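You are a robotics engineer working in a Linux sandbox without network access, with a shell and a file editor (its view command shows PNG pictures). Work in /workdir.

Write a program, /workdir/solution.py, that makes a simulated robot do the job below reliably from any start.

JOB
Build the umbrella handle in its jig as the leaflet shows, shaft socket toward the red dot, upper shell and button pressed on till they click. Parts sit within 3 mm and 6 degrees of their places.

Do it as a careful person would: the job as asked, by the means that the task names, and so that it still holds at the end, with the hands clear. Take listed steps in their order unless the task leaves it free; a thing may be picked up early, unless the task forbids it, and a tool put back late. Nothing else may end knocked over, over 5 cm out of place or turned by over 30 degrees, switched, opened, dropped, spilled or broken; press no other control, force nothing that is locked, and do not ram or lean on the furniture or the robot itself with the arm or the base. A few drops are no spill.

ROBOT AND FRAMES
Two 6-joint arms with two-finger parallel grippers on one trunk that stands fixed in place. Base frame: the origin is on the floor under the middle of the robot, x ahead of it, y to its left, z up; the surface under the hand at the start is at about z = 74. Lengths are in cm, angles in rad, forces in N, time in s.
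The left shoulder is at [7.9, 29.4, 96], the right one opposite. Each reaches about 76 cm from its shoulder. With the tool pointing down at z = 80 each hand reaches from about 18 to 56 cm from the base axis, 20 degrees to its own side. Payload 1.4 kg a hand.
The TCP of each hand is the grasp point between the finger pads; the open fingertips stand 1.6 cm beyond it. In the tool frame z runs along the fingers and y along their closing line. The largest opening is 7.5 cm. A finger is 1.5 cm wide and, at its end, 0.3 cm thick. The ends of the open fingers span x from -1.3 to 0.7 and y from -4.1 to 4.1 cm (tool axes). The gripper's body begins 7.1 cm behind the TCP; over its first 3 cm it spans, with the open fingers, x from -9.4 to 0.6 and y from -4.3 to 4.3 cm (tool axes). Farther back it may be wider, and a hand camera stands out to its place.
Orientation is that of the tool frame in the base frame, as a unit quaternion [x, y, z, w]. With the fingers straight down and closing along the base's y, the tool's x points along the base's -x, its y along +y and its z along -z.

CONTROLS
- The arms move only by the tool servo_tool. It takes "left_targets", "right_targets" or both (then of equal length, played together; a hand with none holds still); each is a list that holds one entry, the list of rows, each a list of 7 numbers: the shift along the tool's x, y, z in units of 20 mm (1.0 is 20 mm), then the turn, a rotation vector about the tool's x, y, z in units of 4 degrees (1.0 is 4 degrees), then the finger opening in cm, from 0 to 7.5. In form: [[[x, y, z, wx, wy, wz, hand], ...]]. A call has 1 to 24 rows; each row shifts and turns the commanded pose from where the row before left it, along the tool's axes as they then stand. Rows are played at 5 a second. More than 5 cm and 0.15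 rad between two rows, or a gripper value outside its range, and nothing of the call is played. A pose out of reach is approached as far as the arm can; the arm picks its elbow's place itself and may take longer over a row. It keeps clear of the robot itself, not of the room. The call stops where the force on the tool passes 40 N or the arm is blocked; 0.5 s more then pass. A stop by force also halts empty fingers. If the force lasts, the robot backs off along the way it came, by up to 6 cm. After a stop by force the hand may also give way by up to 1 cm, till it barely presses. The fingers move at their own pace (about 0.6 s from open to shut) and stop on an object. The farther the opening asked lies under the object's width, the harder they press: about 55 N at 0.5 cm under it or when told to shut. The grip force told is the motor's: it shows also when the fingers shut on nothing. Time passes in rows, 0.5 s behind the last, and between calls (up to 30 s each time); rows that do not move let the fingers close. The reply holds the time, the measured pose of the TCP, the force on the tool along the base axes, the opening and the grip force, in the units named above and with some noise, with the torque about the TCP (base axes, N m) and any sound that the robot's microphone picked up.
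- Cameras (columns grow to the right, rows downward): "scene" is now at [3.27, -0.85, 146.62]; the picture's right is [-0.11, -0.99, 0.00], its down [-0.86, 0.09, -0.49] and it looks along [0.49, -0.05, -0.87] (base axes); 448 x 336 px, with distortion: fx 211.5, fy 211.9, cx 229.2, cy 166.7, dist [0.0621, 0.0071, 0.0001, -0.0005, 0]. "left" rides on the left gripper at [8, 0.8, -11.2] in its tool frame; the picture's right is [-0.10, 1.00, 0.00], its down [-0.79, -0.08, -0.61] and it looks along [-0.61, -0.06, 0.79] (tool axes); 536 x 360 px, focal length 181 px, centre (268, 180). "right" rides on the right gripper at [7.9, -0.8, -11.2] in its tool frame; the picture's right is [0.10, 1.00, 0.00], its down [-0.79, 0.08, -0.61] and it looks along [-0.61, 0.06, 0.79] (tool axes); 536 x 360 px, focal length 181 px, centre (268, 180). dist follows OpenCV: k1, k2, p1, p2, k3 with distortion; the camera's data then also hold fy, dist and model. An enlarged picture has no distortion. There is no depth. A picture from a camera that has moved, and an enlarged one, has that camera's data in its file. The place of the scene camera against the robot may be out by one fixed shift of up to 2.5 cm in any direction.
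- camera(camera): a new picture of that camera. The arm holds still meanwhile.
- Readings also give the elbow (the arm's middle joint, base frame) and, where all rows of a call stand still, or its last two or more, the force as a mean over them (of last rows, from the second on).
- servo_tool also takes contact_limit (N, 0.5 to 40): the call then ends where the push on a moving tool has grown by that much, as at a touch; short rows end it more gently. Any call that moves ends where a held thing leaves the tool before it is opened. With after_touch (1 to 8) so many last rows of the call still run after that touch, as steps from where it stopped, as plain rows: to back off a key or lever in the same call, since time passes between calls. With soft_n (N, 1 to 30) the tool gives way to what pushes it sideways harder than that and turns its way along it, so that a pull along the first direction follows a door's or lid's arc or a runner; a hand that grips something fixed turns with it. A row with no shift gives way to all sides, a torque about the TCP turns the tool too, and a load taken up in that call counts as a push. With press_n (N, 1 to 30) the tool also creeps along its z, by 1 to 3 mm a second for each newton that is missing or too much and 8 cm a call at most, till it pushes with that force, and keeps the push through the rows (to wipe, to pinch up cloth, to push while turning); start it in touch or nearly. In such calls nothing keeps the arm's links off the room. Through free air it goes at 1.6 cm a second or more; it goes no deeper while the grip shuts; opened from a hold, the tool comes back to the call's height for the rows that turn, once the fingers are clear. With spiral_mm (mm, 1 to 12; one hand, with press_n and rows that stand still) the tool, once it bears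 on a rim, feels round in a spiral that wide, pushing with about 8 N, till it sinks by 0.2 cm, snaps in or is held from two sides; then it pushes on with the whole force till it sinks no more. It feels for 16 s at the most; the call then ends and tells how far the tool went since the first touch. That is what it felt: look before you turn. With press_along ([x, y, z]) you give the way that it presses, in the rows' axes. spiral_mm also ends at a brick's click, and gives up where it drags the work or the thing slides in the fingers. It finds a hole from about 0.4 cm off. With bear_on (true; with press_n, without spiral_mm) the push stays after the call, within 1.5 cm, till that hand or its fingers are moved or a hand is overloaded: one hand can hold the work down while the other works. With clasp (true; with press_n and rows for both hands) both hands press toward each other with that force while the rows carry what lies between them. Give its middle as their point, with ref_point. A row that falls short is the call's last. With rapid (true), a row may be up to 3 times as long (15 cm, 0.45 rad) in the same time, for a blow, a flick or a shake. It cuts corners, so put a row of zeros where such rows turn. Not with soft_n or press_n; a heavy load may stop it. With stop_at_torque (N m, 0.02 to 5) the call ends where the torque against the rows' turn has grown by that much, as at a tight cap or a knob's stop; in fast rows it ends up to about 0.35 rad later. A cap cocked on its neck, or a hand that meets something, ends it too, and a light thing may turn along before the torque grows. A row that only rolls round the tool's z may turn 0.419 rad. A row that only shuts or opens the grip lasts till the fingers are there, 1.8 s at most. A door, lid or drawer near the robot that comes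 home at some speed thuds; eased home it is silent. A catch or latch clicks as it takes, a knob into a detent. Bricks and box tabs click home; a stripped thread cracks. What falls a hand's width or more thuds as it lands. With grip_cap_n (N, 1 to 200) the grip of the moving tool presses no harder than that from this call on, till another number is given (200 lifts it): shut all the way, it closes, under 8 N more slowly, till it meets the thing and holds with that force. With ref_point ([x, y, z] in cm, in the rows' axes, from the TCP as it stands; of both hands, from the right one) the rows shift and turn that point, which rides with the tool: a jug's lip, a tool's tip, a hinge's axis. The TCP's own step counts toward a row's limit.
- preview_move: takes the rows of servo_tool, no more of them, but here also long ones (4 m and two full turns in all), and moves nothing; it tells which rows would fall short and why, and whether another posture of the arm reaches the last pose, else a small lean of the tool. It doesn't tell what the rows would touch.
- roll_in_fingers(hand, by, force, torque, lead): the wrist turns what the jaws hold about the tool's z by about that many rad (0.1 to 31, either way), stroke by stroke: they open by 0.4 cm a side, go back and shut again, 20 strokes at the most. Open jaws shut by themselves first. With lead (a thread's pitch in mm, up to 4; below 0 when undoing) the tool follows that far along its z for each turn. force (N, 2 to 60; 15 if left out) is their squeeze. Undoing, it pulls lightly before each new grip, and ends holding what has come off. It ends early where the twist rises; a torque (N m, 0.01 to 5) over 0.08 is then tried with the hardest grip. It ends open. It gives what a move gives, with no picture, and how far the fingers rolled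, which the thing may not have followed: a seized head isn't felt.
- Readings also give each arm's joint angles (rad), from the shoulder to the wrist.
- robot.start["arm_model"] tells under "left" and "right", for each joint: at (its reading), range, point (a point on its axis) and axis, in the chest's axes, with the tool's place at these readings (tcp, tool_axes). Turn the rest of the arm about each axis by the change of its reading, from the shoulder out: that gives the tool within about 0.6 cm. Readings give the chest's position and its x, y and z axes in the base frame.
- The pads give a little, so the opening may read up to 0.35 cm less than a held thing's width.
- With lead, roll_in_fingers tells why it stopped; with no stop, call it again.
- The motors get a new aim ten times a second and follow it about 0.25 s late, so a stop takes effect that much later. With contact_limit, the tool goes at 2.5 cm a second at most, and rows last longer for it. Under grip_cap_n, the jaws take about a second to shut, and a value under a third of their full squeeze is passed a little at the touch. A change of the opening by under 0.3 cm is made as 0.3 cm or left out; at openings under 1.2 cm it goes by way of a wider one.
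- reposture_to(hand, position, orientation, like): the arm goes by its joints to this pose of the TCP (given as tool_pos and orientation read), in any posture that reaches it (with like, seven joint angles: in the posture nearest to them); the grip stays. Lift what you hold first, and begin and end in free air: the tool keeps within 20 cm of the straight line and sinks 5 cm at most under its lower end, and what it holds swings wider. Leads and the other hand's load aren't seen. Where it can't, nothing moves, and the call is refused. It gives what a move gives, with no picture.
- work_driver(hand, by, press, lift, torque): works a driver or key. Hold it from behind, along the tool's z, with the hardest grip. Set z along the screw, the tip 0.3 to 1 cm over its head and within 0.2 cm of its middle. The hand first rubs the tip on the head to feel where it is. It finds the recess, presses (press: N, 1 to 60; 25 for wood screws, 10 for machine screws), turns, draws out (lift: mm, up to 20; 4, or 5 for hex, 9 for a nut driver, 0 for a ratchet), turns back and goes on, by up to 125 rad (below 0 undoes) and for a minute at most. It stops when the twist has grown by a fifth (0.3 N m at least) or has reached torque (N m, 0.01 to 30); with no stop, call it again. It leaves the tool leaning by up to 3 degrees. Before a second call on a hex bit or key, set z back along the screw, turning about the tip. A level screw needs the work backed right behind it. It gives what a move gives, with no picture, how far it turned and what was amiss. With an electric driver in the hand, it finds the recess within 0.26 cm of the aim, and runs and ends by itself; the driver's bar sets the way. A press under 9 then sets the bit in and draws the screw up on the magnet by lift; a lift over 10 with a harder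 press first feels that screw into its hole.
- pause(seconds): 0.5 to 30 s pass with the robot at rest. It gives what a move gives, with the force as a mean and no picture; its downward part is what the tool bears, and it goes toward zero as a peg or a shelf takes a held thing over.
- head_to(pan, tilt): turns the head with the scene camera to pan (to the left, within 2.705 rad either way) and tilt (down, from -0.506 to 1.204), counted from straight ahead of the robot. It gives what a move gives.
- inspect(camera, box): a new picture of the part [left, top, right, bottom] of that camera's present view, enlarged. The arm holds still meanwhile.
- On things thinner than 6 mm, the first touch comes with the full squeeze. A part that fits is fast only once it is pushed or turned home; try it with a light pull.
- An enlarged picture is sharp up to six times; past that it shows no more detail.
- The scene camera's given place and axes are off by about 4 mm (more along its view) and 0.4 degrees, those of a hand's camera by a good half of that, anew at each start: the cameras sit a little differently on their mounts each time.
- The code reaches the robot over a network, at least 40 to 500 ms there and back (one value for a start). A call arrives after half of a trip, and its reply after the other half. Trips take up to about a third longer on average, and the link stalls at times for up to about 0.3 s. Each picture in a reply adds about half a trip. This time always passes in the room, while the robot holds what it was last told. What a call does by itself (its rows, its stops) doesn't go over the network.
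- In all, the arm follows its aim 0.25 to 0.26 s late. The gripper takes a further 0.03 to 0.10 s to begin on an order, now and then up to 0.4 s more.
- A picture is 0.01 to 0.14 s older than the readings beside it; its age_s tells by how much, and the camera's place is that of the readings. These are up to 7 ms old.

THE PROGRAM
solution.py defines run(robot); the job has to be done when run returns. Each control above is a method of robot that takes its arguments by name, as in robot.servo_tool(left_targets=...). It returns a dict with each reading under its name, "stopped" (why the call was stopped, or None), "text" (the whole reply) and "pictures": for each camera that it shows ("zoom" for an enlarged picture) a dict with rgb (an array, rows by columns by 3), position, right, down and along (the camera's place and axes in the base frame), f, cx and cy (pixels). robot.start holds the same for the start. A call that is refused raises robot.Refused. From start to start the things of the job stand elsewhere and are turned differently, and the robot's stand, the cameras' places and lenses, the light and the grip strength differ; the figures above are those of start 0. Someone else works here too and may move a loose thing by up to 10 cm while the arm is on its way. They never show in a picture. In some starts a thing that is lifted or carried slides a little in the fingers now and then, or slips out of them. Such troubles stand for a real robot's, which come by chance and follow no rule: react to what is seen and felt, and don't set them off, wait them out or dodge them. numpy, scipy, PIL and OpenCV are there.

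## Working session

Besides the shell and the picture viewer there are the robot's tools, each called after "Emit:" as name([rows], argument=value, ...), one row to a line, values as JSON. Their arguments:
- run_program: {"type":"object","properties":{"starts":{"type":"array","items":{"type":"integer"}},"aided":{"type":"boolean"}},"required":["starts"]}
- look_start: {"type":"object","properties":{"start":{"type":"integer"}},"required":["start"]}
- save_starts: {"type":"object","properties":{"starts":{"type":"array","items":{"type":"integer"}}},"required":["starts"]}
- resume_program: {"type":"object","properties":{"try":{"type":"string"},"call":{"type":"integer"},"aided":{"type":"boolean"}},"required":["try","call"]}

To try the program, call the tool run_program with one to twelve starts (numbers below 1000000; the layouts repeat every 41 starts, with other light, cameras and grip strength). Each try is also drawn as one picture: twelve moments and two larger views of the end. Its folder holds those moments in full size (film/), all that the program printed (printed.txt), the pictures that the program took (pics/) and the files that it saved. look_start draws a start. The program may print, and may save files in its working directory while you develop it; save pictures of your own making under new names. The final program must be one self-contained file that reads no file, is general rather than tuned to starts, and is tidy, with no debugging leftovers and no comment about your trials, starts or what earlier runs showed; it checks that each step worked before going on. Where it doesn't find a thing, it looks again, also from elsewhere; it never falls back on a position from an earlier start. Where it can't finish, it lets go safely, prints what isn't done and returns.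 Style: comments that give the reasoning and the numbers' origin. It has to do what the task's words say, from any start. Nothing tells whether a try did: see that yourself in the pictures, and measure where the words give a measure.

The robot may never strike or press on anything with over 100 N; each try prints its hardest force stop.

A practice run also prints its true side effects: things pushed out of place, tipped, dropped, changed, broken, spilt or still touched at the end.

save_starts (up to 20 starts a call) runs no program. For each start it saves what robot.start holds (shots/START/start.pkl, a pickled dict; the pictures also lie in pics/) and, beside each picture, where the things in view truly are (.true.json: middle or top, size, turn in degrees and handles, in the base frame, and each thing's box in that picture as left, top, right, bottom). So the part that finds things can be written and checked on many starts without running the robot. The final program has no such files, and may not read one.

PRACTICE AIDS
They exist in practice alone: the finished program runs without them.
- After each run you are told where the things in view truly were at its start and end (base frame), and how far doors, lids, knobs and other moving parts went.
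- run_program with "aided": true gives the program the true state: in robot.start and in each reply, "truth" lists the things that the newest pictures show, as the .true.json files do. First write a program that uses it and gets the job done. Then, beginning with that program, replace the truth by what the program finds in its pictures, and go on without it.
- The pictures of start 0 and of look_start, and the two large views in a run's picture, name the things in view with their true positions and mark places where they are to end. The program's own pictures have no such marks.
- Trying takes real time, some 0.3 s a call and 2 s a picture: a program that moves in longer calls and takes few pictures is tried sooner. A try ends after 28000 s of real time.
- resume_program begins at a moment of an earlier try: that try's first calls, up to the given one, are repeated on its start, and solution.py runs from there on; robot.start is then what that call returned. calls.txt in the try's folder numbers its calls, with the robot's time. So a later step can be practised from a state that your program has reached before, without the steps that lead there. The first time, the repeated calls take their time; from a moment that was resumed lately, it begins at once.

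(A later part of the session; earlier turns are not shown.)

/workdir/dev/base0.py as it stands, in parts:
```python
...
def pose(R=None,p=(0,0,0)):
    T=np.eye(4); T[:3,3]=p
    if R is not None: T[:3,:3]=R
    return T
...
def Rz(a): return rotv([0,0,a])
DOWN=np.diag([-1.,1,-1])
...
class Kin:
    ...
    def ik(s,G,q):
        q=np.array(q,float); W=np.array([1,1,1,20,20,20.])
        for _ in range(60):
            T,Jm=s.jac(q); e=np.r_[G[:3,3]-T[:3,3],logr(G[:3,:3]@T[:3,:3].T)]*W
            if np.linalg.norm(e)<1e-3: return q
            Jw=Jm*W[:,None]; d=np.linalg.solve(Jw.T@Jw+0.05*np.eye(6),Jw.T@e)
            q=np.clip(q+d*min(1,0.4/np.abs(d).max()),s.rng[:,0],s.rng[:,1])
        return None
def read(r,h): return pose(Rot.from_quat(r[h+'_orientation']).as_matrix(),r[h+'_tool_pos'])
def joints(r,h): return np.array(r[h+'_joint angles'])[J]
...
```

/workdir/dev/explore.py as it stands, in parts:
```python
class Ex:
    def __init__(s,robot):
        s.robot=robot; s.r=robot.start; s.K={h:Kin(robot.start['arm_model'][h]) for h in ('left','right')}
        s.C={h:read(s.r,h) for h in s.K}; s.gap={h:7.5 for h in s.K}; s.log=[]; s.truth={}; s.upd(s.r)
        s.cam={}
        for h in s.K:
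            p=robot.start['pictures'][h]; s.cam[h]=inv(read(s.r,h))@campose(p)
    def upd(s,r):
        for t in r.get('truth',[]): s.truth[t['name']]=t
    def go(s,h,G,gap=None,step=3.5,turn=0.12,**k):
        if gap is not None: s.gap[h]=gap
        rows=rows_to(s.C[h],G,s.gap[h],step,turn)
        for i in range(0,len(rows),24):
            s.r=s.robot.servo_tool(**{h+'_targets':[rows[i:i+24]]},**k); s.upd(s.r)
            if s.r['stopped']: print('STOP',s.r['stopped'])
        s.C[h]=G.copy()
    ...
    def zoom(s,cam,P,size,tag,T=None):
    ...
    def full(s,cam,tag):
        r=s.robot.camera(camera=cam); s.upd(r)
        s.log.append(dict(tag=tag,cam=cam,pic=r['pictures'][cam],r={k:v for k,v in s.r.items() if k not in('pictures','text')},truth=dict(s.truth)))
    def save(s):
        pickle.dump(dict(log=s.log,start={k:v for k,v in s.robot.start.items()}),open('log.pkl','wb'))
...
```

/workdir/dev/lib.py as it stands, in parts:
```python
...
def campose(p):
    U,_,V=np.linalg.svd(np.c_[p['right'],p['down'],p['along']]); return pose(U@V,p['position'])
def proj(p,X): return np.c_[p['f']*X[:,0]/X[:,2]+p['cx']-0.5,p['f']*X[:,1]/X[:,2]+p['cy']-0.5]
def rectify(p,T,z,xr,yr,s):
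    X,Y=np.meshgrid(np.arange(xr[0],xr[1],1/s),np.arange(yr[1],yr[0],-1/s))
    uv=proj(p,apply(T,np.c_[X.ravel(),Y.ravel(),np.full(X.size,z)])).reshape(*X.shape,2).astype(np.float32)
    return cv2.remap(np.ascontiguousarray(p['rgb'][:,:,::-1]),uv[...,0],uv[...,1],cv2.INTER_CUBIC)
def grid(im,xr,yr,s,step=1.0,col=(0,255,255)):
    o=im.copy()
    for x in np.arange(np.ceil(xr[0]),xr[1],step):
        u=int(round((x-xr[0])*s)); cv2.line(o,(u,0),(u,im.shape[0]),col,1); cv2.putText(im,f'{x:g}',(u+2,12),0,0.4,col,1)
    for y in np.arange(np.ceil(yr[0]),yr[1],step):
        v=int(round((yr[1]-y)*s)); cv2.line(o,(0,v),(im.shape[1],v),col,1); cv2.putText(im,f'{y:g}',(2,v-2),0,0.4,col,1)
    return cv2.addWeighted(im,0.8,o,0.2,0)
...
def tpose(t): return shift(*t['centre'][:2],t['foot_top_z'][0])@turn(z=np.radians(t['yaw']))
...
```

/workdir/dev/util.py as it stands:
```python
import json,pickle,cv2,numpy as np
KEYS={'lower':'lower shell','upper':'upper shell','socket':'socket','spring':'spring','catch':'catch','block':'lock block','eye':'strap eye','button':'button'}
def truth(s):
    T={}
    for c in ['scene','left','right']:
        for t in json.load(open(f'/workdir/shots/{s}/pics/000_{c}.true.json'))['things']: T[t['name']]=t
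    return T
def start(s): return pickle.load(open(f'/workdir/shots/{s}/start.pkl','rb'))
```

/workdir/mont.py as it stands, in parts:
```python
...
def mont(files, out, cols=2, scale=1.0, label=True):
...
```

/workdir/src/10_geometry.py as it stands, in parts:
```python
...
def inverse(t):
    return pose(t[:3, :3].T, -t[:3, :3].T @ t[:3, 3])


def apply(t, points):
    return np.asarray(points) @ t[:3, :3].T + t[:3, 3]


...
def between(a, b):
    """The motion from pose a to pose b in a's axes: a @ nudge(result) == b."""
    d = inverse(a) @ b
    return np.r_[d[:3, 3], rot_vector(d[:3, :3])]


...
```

View /workdir/start0/pics/000_scene.png

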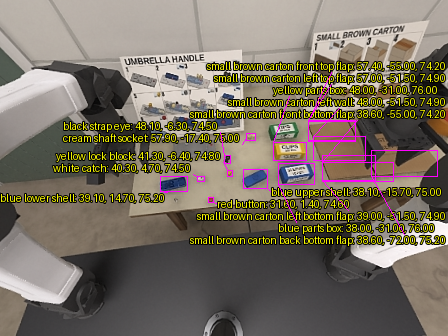

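```bash
cd /workdir/dev; cat > f1.py <<'E'
from base0 import *
for run in ('007_start0','007_start19'):
    rec,am=pickle.load(open(f'../runs/{run}/rec.pkl','rb')); K=Kin(am['left'])
    q0=np.array([0.453,0.822,1.305,0.684,1.454,-0.328])
    print(run)
    for j in range(6):
        R=[r for r in rec if r['tag']==f'j{j}']
        qc=np.array([K.ik(r['C'],q0) for r in R]); qt=np.array([K.ik(r['T'],q0) for r in R])
        print(j,'err',np.round((qt-qc)[:,j]*1000,1).tolist())
    for tag,n in (('A',7),('B',1),('C',4)):
        R=[r for r in rec if r['tag']==tag]
        e=np.array([np.linalg.norm(r['T'][:3,3]-r['G'][:3,3]) for r in R]).reshape(-1,n)*10
        print(tag); print(e.round(2))
        if tag=='B':
            print(np.array([(K.ik(r['T'],q0)-K.ik(r['G'],q0))*1000 for r in R]).round(1))
    print(rec[1]['t']-rec[0]['t'])
E
python f1.py
```

```text
007_start0
0 err [-5.5, -3.0, -4.3, -0.8, -2.0, -0.6, -0.2, 0.7, -0.8, -0.5, -1.7, -1.1, -1.0, -0.0, 2.0, 2.6, 2.6, 2.9, 2.8, 3.5, 4.6, 4.7, 3.9, 3.0, 3.4, 4.8, 6.2, 5.1]
1 err [-3.2, -4.3, -4.2, -6.0, -8.5, -10.8, -9.3, -9.1, -12.4, -4.9, -7.2, -6.6, -2.8, -1.7, 1.7, 1.6, 3.4, 3.5, 6.8, 8.4, 9.8, 3.5, 7.2, 9.0, 8.6, 9.7, 12.1, 3.3]
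2 err [3.8, 2.1, -1.3, -2.7, 4.7, 7.9, 5.3, 0.8, 3.8, 7.8, 8.7, 9.0, 11.4, 10.1, 5.8, 11.2, 0.8, 5.5, -1.3, 0.6, -4.1, -4.3, 0.9, -8.9, -8.7, -7.0, 0.3, 1.4]
3 err [-2.2, -3.7, -3.1, -4.7, -6.7, -6.2, -7.8, -8.9, 1.6, -4.6, -5.7, -6.5, -5.6, -4.4, -3.5, -2.0, 2.0, -9.4, -6.0, -4.4, -2.6, -1.4, 0.4, 1.6, 5.0, 5.0, 6.4, 7.5]
4 err [0.7, -0.5, -2.3, -3.5, -4.7, -1.9, -3.1, -3.9, -5.3, -6.5, 1.4, -0.3, 0.5, 1.8, 2.9, 4.1, 5.3, 6.5, 7.7, 2.5, 3.7, 5.0, 6.2, 7.3, 4.7, 5.9, 7.3, 8.5]
5 err [-1.2, -3.5, -4.7, -5.9, -7.1, -8.3, -2.0, -2.7, -3.9, -5.0, -6.2, -7.4, -5.8, -4.6, -3.4, -2.2, -1.0, -2.4, -1.2, -0.0, 1.2, 2.4, -0.7, 0.4, 1.6, 2.8, 4.0, 5.1]
A
[[0.6  0.87 0.9  0.53 0.99 1.39 1.37]
 [2.92 1.01 0.91 0.7  2.52 1.85 4.01]
 [2.9  1.31 1.29 2.49 2.54 1.32 1.69]
 [2.22 1.81 1.54 1.85 2.83 1.49 0.9 ]
 [2.92 0.52 0.47 0.49 0.49 0.57 0.41]
 [3.16 1.75 1.43 0.89 1.31 0.89 1.17]
 [3.03 1.72 1.81 1.93 2.37 1.63 1.5 ]
 [4.95 1.53 1.11 1.51 1.43 1.32 1.68]]
B
[[1.34]
 [1.2 ]
 [0.86]
 [0.5 ]
 [1.34]
 [1.81]
 [0.79]
 [1.97]]
[[-0.8  1.5 -0.9  4.4  1.4  0.3]
 [-0.3 -2.3 -0.2  1.6  1.  -4. ]
 [-1.4  0.9 -2.8  6.7 -3.3 -2.1]
 [-1.2  2.5 -5.9  8.2 -3.2 -2. ]
 [ 0.2 -2.3  7.3 -4.   1.5 -1. ]
 [ 0.1  1.1  2.5  1.6  0.9 -3.2]
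 [-0.4  0.9 -2.4  0.5  0.9 -4.1]
 [-0.3  3.2  0.8  0.6 -2.9 -1. ]]
C
[[2.71 1.8  1.14 1.92]
 [4.4  2.55 1.42 1.28]
 [0.41 1.41 1.98 2.68]
 [2.58 0.16 0.3  0.73]
 [1.71 1.35 0.89 0.83]]
0.7000000000000002
007_start19
0 err [-3.1, -4.1, -5.5, -4.1, -2.1, -3.3, -2.5, -1.6, -0.6, 0.1, -1.5, -0.5, -0.1, -0.2, 1.0, -0.5, 1.3, 2.5, 2.8, 3.0, 1.8, 2.6, 3.8, 5.1, 2.4, 3.4, 3.7, 2.8]
1 err [-3.1, -4.0, -3.1, -6.1, -7.9, -10.2, -7.5, -9.6, -11.4, -13.6, -13.9, -13.1, -11.2, -4.6, -6.7, -3.1, -1.5, 0.6, 2.6, 2.5, 5.4, 7.2, 8.0, 7.8, 10.3, 12.0, 12.0, 11.8]
2 err [1.5, -1.5, 3.3, 0.2, 1.7, 1.2, -3.1, -2.7, 3.2, -0.0, 3.2, 2.7, 4.7, 5.7, -2.8, -1.0, 4.5, 6.6, 6.0, 1.8, -6.1, -4.4, 1.3, 6.2, 5.0, -2.4, -10.2, -8.2]
3 err [1.2, 1.6, 1.1, -0.1, -1.9, -5.2, -5.5, -6.7, -6.5, -10.8, -6.6, -4.9, -3.7, -2.5, -4.8, 1.2, 3.2, 4.4, -1.0, 1.0, 2.2, 4.9, 8.0, -3.0, -1.1, 0.9, 2.3, 3.8]
4 err [0.4, -0.8, -2.0, -3.5, -5.1, 0.3, -3.0, -2.0, -3.4, -4.6, -5.9, -7.2, -6.0, -4.7, -3.5, -2.4, -0.8, 0.4, 1.6, 2.7, 3.9, -1.2, -0.0, 1.2, 2.4, 3.7, 4.9, 1.6]
5 err [-3.5, -4.7, -5.9, -7.1, -8.3, -2.0, -3.6, -4.6, -5.8, -4.4, -5.3, -6.3, -4.9, -4.0, -2.8, -1.6, -0.4, 0.8, 0.5, 2.2, 3.4, 5.2, 6.2, 6.5, 1.6, 4.7, 3.9, 5.1]
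A
[[2.24 1.41 3.54 1.88 3.26 2.79 2.29]
 [3.24 1.26 0.8  0.38 0.91 1.45 0.61]
 [3.96 1.52 1.24 0.98 1.07 0.92 0.88]
 [2.38 1.43 0.33 0.39 0.36 0.45 0.7 ]
 [3.61 2.58 2.17 2.66 3.99 4.05 2.81]
 [3.77 0.99 0.83 0.58 0.47 1.96 1.46]
 [3.85 1.73 1.09 1.13 1.73 1.97 1.02]
 [4.09 0.22 0.19 0.84 0.3  0.4  1.78]]
B
[[1.31]
 [2.02]
 [1.21]
 [1.67]
 [1.23]
 [1.34]
 [0.92]
 [1.35]]
[[-2.6 -0.6  3.4 -3.7 -1.3 -3.3]
 [-2.1  2.2  2.6 -1.8 -1.4 -3. ]
 [-0.7 -3.2  1.4  2.4 -0.6  0.2]
 [-1.   3.9 -3.5  6.6  1.2  0.1]
 [-0.6 -1.3 -2.   6.1  1.8  2.5]
 [-3.1 -1.1  0.1  4.  -3.7 -3.7]
 [-1.3  0.4 -4.   6.3 -0.9 -0.4]
 [-1.5  3.1 -1.3  1.1 -0.7  0.1]]
C
[[2.58 0.84 1.1  1.25]
 [4.54 0.29 0.3  0.16]
 [1.04 2.04 0.76 0.64]
 [2.93 2.12 2.15 0.49]
 [2.99 1.43 0.92 0.83]]
0.8000000000000003
```

```bash
cd /workdir/dev; python -c "
from lib import *
L=pickle.load(open('../runs/007_start0/log.pkl','rb'))['log']
mont([np.ascontiguousarray(l['pic']['rgb'][:,:,::-1]) for l in L],'/workdir/tmp/a.png',2)
"
```

```text
(no output)
```

View /workdir/tmp/a.png

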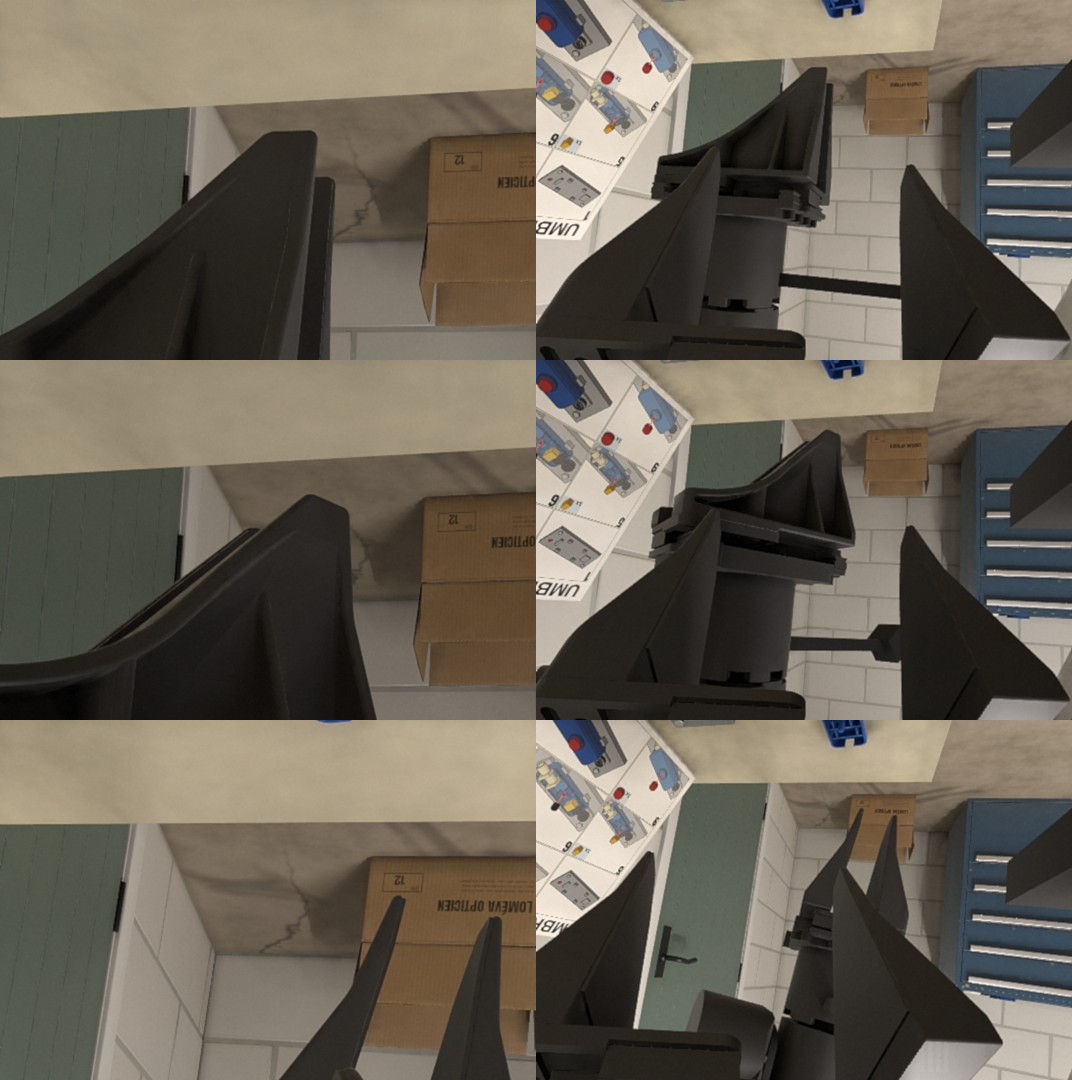

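```bash
cd /workdir/dev; python -c "
from lib import *
L=pickle.load(open('../runs/006_start0/log.pkl','rb'))['log']
for i in (30,31,32,33,34,47,48): l=L[i]; print(i,l['tag'],l['cam'],l['pic']['f'],l['pic']['cx'],l['pic']['cy'],l['r'][l['cam']+'_finger_gap'])
mont([np.ascontiguousarray(L[i]['pic']['rgb'][:,:,::-1]) for i in (30,31,32,33,34,48)],'/workdir/tmp/a.png',2)
L=pickle.load(open('../runs/007_start0/log.pkl','rb'))['log']
from base0 import read
for l in L: p=l['pic']; print(p['f'],p['cx'],p['cy'],(inverse(read(l['r'],'left'))@campose(p))[:3,3])
"
```

```text
30 fingers left 484.5 278.7 201.4 7.5
31 fingers left 482.0 278.7 200.0 4.0
32 fingers left 968.9 289.4 220.2 1.5
33 fingers left 968.9 289.4 220.2 0.0
34 fingers left 180.8 268.0 180.0 0.0
47 fingers right 484.5 270.7 185.4 7.5
48 fingers right 968.9 273.4 193.4 2.02
1066.8 273.9 519.3 [  5.426 -22.32  -10.198]
372.7 276.2 202.7 [  5.426 -22.32  -10.198]
1066.8 268.0 519.3 [-13.134 -18.78  -10.102]
371.9 276.2 203.7 [-13.134 -18.78  -10.102]
1076.6 65.5 459.9 [ 24.446  -2.884 -11.791]
372.7 210.3 186.2 [ 24.446  -2.884 -11.791]
```

View /workdir/tmp/a.png

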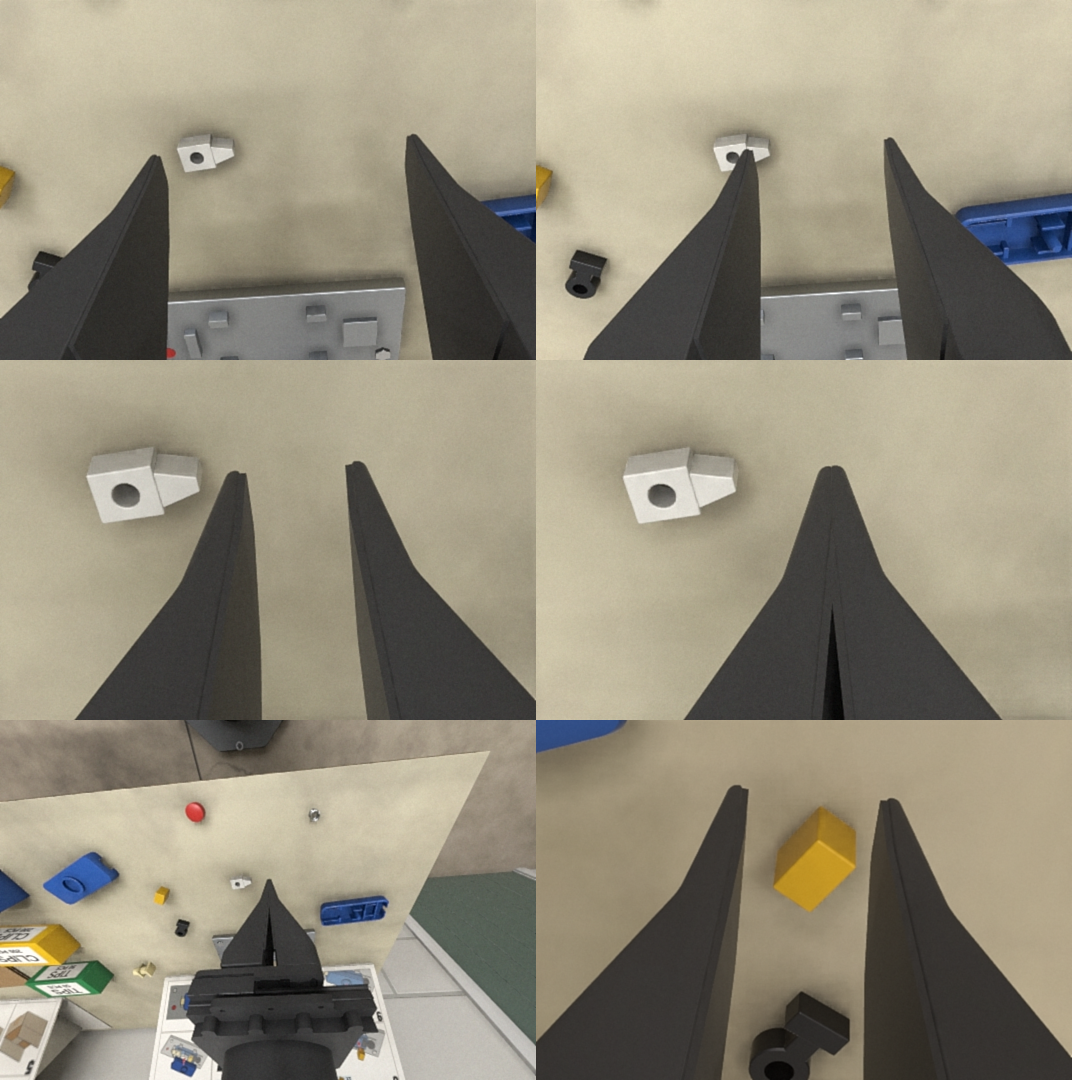

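```bash
cd /workdir/dev; cat > f2.py <<'E'
from lib import *
from base0 import read
L=pickle.load(open('../runs/007_start0/log.pkl','rb'))['log']
ims=[]
XZ=np.array([[1,0,0,0],[0,0,-1,0],[0,1,0,0],[0,0,0,1.]])
for i,xr,yr,s in ((0,(-4,2),(-3.5,2.5),75),(1,(-12,12),(-20,4),18.75)):
    l=L[i]; p=l['pic']; T=inverse(campose(p))@read(l['r'],'left')@XZ
    ims.append(grid(rectify(p,T,1.05,xr,yr,s),xr,yr,s,1 if i==0 else 2))
S=pickle.load(open('../runs/005_start0/log.pkl','rb'))['log']
for l in [l for l in S if l['tag']=='steel spring'][:4]:
    p=l['pic']; T=inverse(campose(p))@tpose(l['truth']['steel spring']); g=p['rgb'].astype(float).sum(2); g=cv2.GaussianBlur(g,(0,0),15)
    c=proj(p,T[None,:3,3])[0].astype(int); a=np.pad(g,200,constant_values=999)[c[1]+100:c[1]+300,c[0]+100:c[0]+300]; j,i=np.unravel_index(a.argmin(),a.shape); c=c+[i-100,j-100]
    im=np.pad(p['rgb'][:,:,::-1],((60,60),(60,60),(0,0)))[c[1]:c[1]+120,c[0]:c[0]+120]; ims.append(cv2.resize(im,(450,450),interpolation=cv2.INTER_CUBIC))
mont(ims,'/workdir/tmp/a.png',3)
E
python f2.py
```

```text
(no output)
```

View /workdir/tmp/a.png

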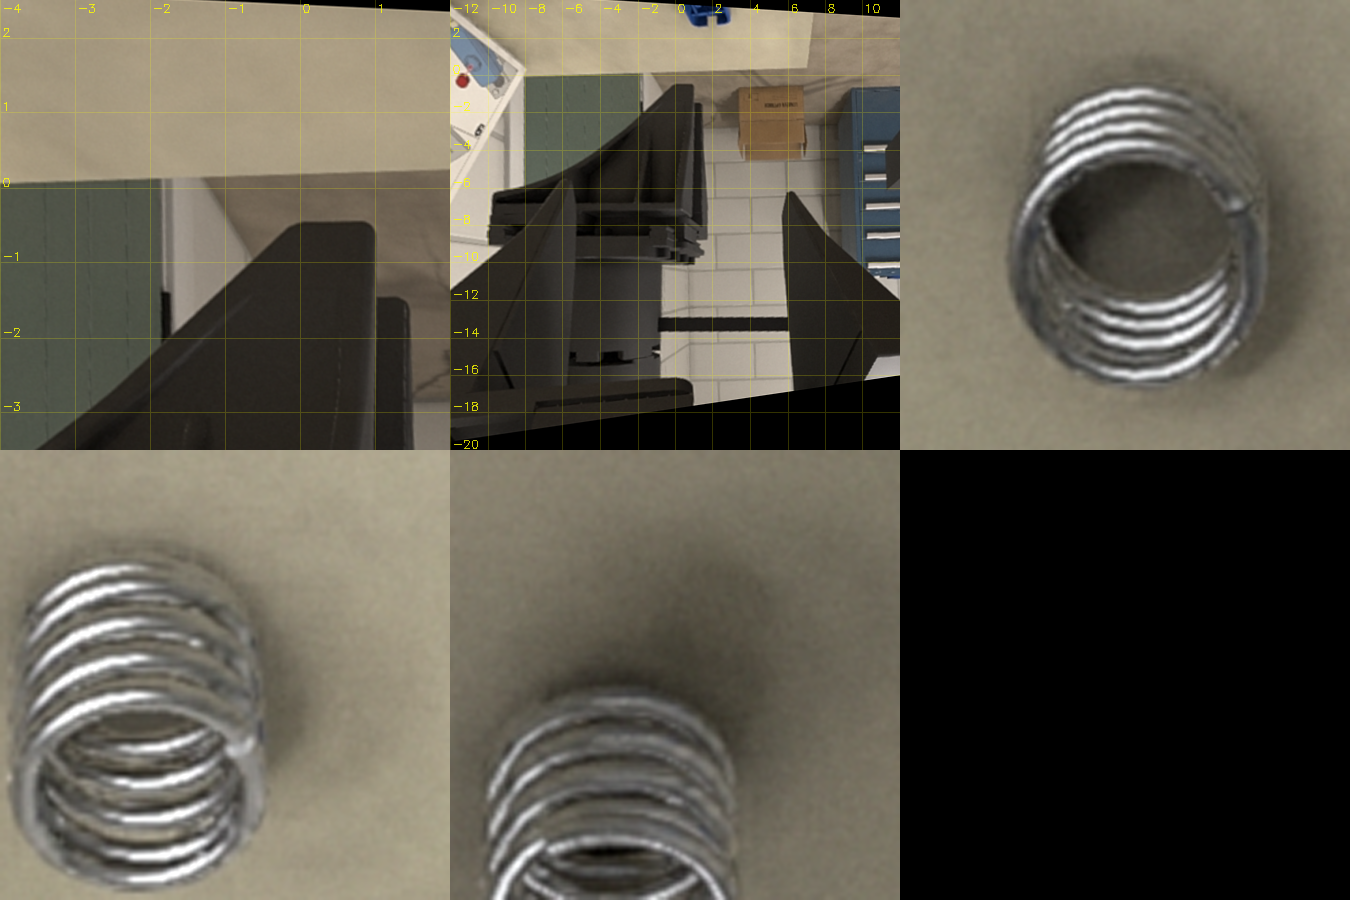

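```bash
cd /workdir/dev; cat > f3.py <<'E'
from lib import *
from util import *
ims=[]
for s in range(40):
    p=start(s)['pictures']['scene']; T=truth(s)
    P=np.array([T[n]['centre'] for n in KEYS.values() if n in T]).mean(0)
    c=proj(p,apply(inverse(campose(p)),P[None]))[0].astype(int)
    im=np.pad(p['rgb'][:,:,::-1],((100,100),(100,100),(0,0)))[c[1]+30:c[1]+160,c[0]+10:c[0]+190].copy()
    cv2.putText(im,str(s),(2,12),0,0.45,(0,255,255),1); ims.append(im)
mont(ims,'/workdir/tmp/a.png',8)
E
python f3.py
```

```text
/workdir/dev/f3.py:6: RuntimeWarning: Mean of empty slice.
  P=np.array([T[n]['centre'] for n in KEYS.values() if n in T]).mean(0)
numpy/_core/_methods.py:144: RuntimeWarning: invalid value encountered in scalar divide
  ret = ret.dtype.type(ret / rcount)
Traceback (most recent call last):
  File "/workdir/dev/f3.py", line 7, in <module>
    c=proj(p,apply(inverse(campose(p)),P[None]))[0].astype(int)
             ~~~~~^^^^^^^^^^^^^^^^^^^^^^^^^^^^^
  File "<string>", line 42, in apply
ValueError: matmul: Input operand 1 has a mismatch in its core dimension 0, with gufunc signature (n?,k),(k,m?)->(n?,m?) (size 3 is different from 1)
```

View /workdir/tmp/a.png

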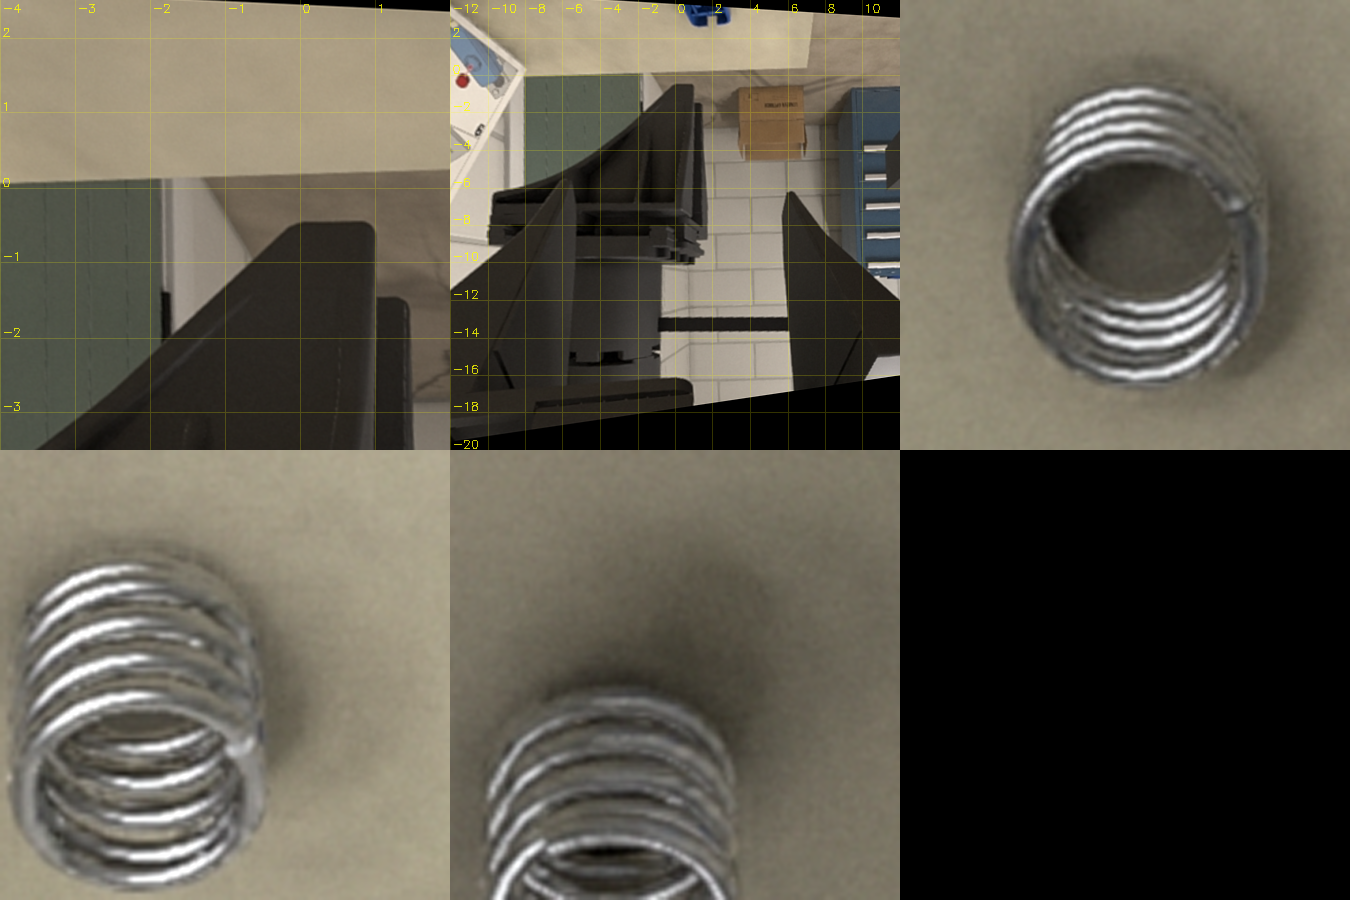

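```bash
cd /workdir/dev; rm ../tmp/a.png; sed -i "s/P=np.array(.*/P=np.array([t['centre'] for n,t in T.items() if any(k in n for k in KEYS.values())]).mean(0)/" f3.py; python f3.py; python -c "
from util import *
s=start(3); print([k for k in s]); print({k:(v if k!='rgb' else v.shape) for k,v in s['pictures']['scene'].items()}); print(truth(3).keys()); print(s['arm_model']['left'])"; head -c 1500 ../runs/007_start0/calls.txt | head -5
```

```text
['stopped', 'text', 'clock', 'left_tool_pos', 'left_orientation', 'left_ft_force', 'left_torque', 'left_finger_gap', 'left_gripper_force', 'left_joint angles', 'left_elbow', 'right_tool_pos', 'right_orientation', 'right_ft_force', 'right_torque', 'right_finger_gap', 'right_gripper_force', 'right_joint angles', 'right_elbow', 'chest position', 'chest axes', 'head pan, tilt', 'pictures', 'arm_model']
{'position': array([  3.24,   0.98, 146.62]), 'right': array([ 0.1239, -0.9923,  0.    ]), 'down': array([-0.8633, -0.1078, -0.493 ]), 'along': array([ 0.4892,  0.0611, -0.87  ]), 'f': 213.0, 'cx': 229.2, 'cy': 166.7, 'fy': 213.4, 'dist': array([ 0.0621,  0.0071,  0.0001, -0.0005,  0.    ]), 'model': 'radial', 'age_s': 0.033, 'rgb': (336, 448, 3)}
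dict_keys(['blue lower shell', 'cream shaft socket', 'white catch', 'yellow lock block', 'black strap eye', 'blue upper shell', 'red button', 'leaflet'])
{'at': [0.48311, 0.17157, 0.0, 1.55945, 1.40953, 1.57411, 0.48014], 'range': [[-2.58309, 3.01942], [-1.53589, 2.05949], [0.0, 0.0], [0.03491, 3.05433], [-1.53589, 1.53589], [0.03491, 3.10669], [-2.05949, 2.05949]], 'point': [[6.0, 30.0, -4.09], [7.77, 29.07, 0.0], [7.77, 29.07, 0.0], [11.76, 26.98, 26.01], [34.03, 15.3, 28.02], [37.53, 13.46, 20.63], [34.05, 15.3, 17.09]], 'axis': [[0.0, 0.0, -1.0], [0.4645, 0.8856, 0.0], [0.0, 0.0, 0.0], [0.4645, 0.8856, 0.0], [0.4645, 0.8856, 0.0], [0.8856, -0.4645, 0.001], [-0.0025, -0.0025, 1.0]], 'slides': [False, False, False, False, False, False, False], 'tcp': [29.68, 15.35, 3.98], 'tool_axes': [[-1.0, 0.0029, -0.0024], [0.0029, 1.0, 0.0025], [0.0025, 0.0025, -1.0]]}
1 2.2 s servo_tool
2 3.0 s servo_tool
3 3.7 s servo_tool
4 4.5 s servo_tool
5 5.3 s servo_tool
```

View /workdir/tmp/a.png

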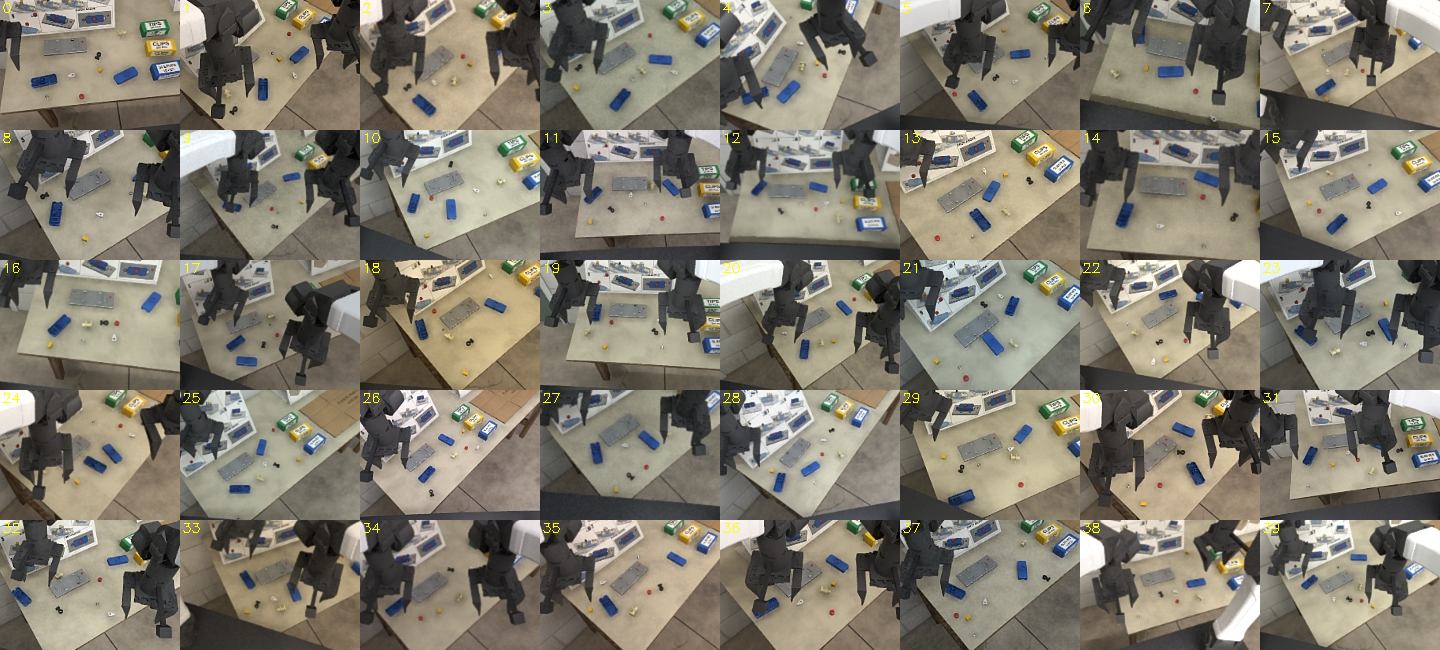

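```bash
cd /workdir/dev; cat > f4.py <<'E'
from lib import *
from util import *
from base0 import read
U=[];Q=[]
for s in range(40):
    st=start(s); p=st['pictures']['scene']; T=truth(s)
    P=np.array([t['centre'] for n,t in T.items() if any(k in n for k in KEYS.values())])
    U.append(proj(p,apply(inverse(campose(p)),P))); Q.append(P)
    if s%4==2: print(s,st['head pan, tilt'],P.mean(0),U[-1].min(0),U[-1].max(0),read(st,'left')[:3,3],read(st,'right')[:3,3])
U=np.vstack(U);Q=np.vstack(Q); print(np.percentile(U,[0,1,50,99,100],axis=0),np.percentile(Q,[0,1,50,99,100],axis=0))
L=pickle.load(open('../runs/006_start0/log.pkl','rb'))['log']
M=[inverse(read(l['r'],'left'))@campose(l['pic']) for l in L if l['cam']=='left']
D=np.array([between(M[0],m) for m in M]); print(D.std(0)*[1,1,1,57,57,57],np.abs(D-D.mean(0)).max(0)*[1,1,1,57,57,57]); print(L[3]['r']['left_orientation'],L[3]['r']['left_tool_pos'])
E
python f4.py
cat > /workdir/solution.py <<'E'
import sys; sys.path.insert(0,'/workdir/dev')
from base0 import *
import cv2
def run(robot):
    E=Ex(robot)
    for h,sg in (('left',1),('right',-1)):
        for g,size in ((7.5,200),(2.5,130)):
            E.go(h,E.C[h],gap=g)
            E.zoom(h,(read(E.r,h)@np.array([0.5,0,0.3,1]))[:3],size,'fingers')
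    rows={}
    for h,sg in (('left',1),('right',-1)):
        a=sg*1.2; G=pose(Rz(a)@DOWN,[6+23*np.cos(a),sg*30+23*np.sin(a),101]); E.go(h,G,gap=7.5)
    E.full('scene','full')
    for j in range(4):
        for i in range(4):
            l,t=102+i*58,62+j*44
            r=robot.inspect(camera='scene',box=[l,t,l+76,t+57]); E.upd(r)
            E.log.append(dict(tag='tile',cam='scene',pic=r['pictures']['zoom'],truth=dict(E.truth)))
    E.save()
E
```

```text
2 [-0.01, 1.056] [45.871 -3.329 74.8  ] [193.172 135.808] [282.368 192.021] [31.61 10.51 95.92] [ 28.72 -16.92 100.74]
6 [0.213, 1.143] [34.3    4.986 74.8  ] [184.275 127.677] [280.731 211.943] [ 28.64  17.35 101.24] [26.51 -6.36 95.89]
10 [0.37, 1.194] [44.975  3.812 74.75 ] [220.769 105.202] [305.477 175.616] [31.11 24.19 95.86] [ 28.46 -42.54  95.48]
14 [0.077, 1.077] [42.913 -1.937 74.75 ] [194.677 124.904] [304.008 208.028] [30.64 13.23 95.87] [ 29.47 -15.69 100.44]
18 [0.084, 1.094] [41.757  5.671 74.786] [192.344 135.643] [265.323 202.629] [33.14 21.35 95.85] [ 27.67 -44.08  98.67]
22 [0.175, 1.056] [39.6  9.  74.8] [193.223 136.369] [262.381 203.115] [32.59 27.93 99.86] [26.89 -4.31 95.92]
26 [-0.035, 1.042] [46.    -2.267 74.8  ] [205.208 146.005] [256.109 199.818] [ 28.23  17.77 100.54] [ 28.13 -43.37  95.81]
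30 [-0.024, 1.052] [47.625 -7.838 74.75 ] [205.678 118.386] [283.63 202.01] [26.7   6.04 95.94] [ 33.36 -21.01  95.88]
34 [0.045, 0.988] [52.371 -1.543 74.8  ] [186.242 142.552] [284.916 191.255] [30.13 14.38 98.49] [ 30.74 -12.87  98.24]
38 [-0.305, 1.096] [ 40.125 -32.162  74.75 ] [221.04  116.647] [291.422 180.097] [26.89 -4.06 95.95] [ 33.13 -43.32  95.9 ]
[[154.697 105.202]
 [171.38  118.644]
 [233.949 170.388]
 [298.605 212.165]
 [305.477 242.699]] [[ 20.1   -50.1    74.4  ]
 [ 21.876 -34.208  74.4  ]
 [ 42.2     1.     74.8  ]
 [ 68.52   24.316  75.2  ]
 [ 74.8    28.2    75.2  ]]
[0.08  0.052 0.037 0.069 0.086 0.082] [0.177 0.152 0.097 0.147 0.273 0.264]
[0.283, 0.951, -0.079, 0.093] [51.47, 9.77, 83.69]
```

```bash
cd /workdir; python - <<'E'
s=open('solution.py').read()
s=s.replace("    rows={}\n","""    rec=[]
    for d in ([2,1,-3],[0,0,-0.4],[0.15,0,0],[0,-0.15,0]):
        G=pose(None,d)@E.C['left']; E.go('left',G); R=[(E.r['clock'],read(E.r,'left'),joints(E.r,'left'))]
        for k in range(7):
            r=robot.pause(seconds=0.5); R.append((r['clock'],read(r,'left'),joints(r,'left')))
        rec.append((G,R))
    pickle.dump(rec,open('rec.pkl','wb'))
""")
open('solution.py','w').write(s)
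E
```

```text
(no output)
```

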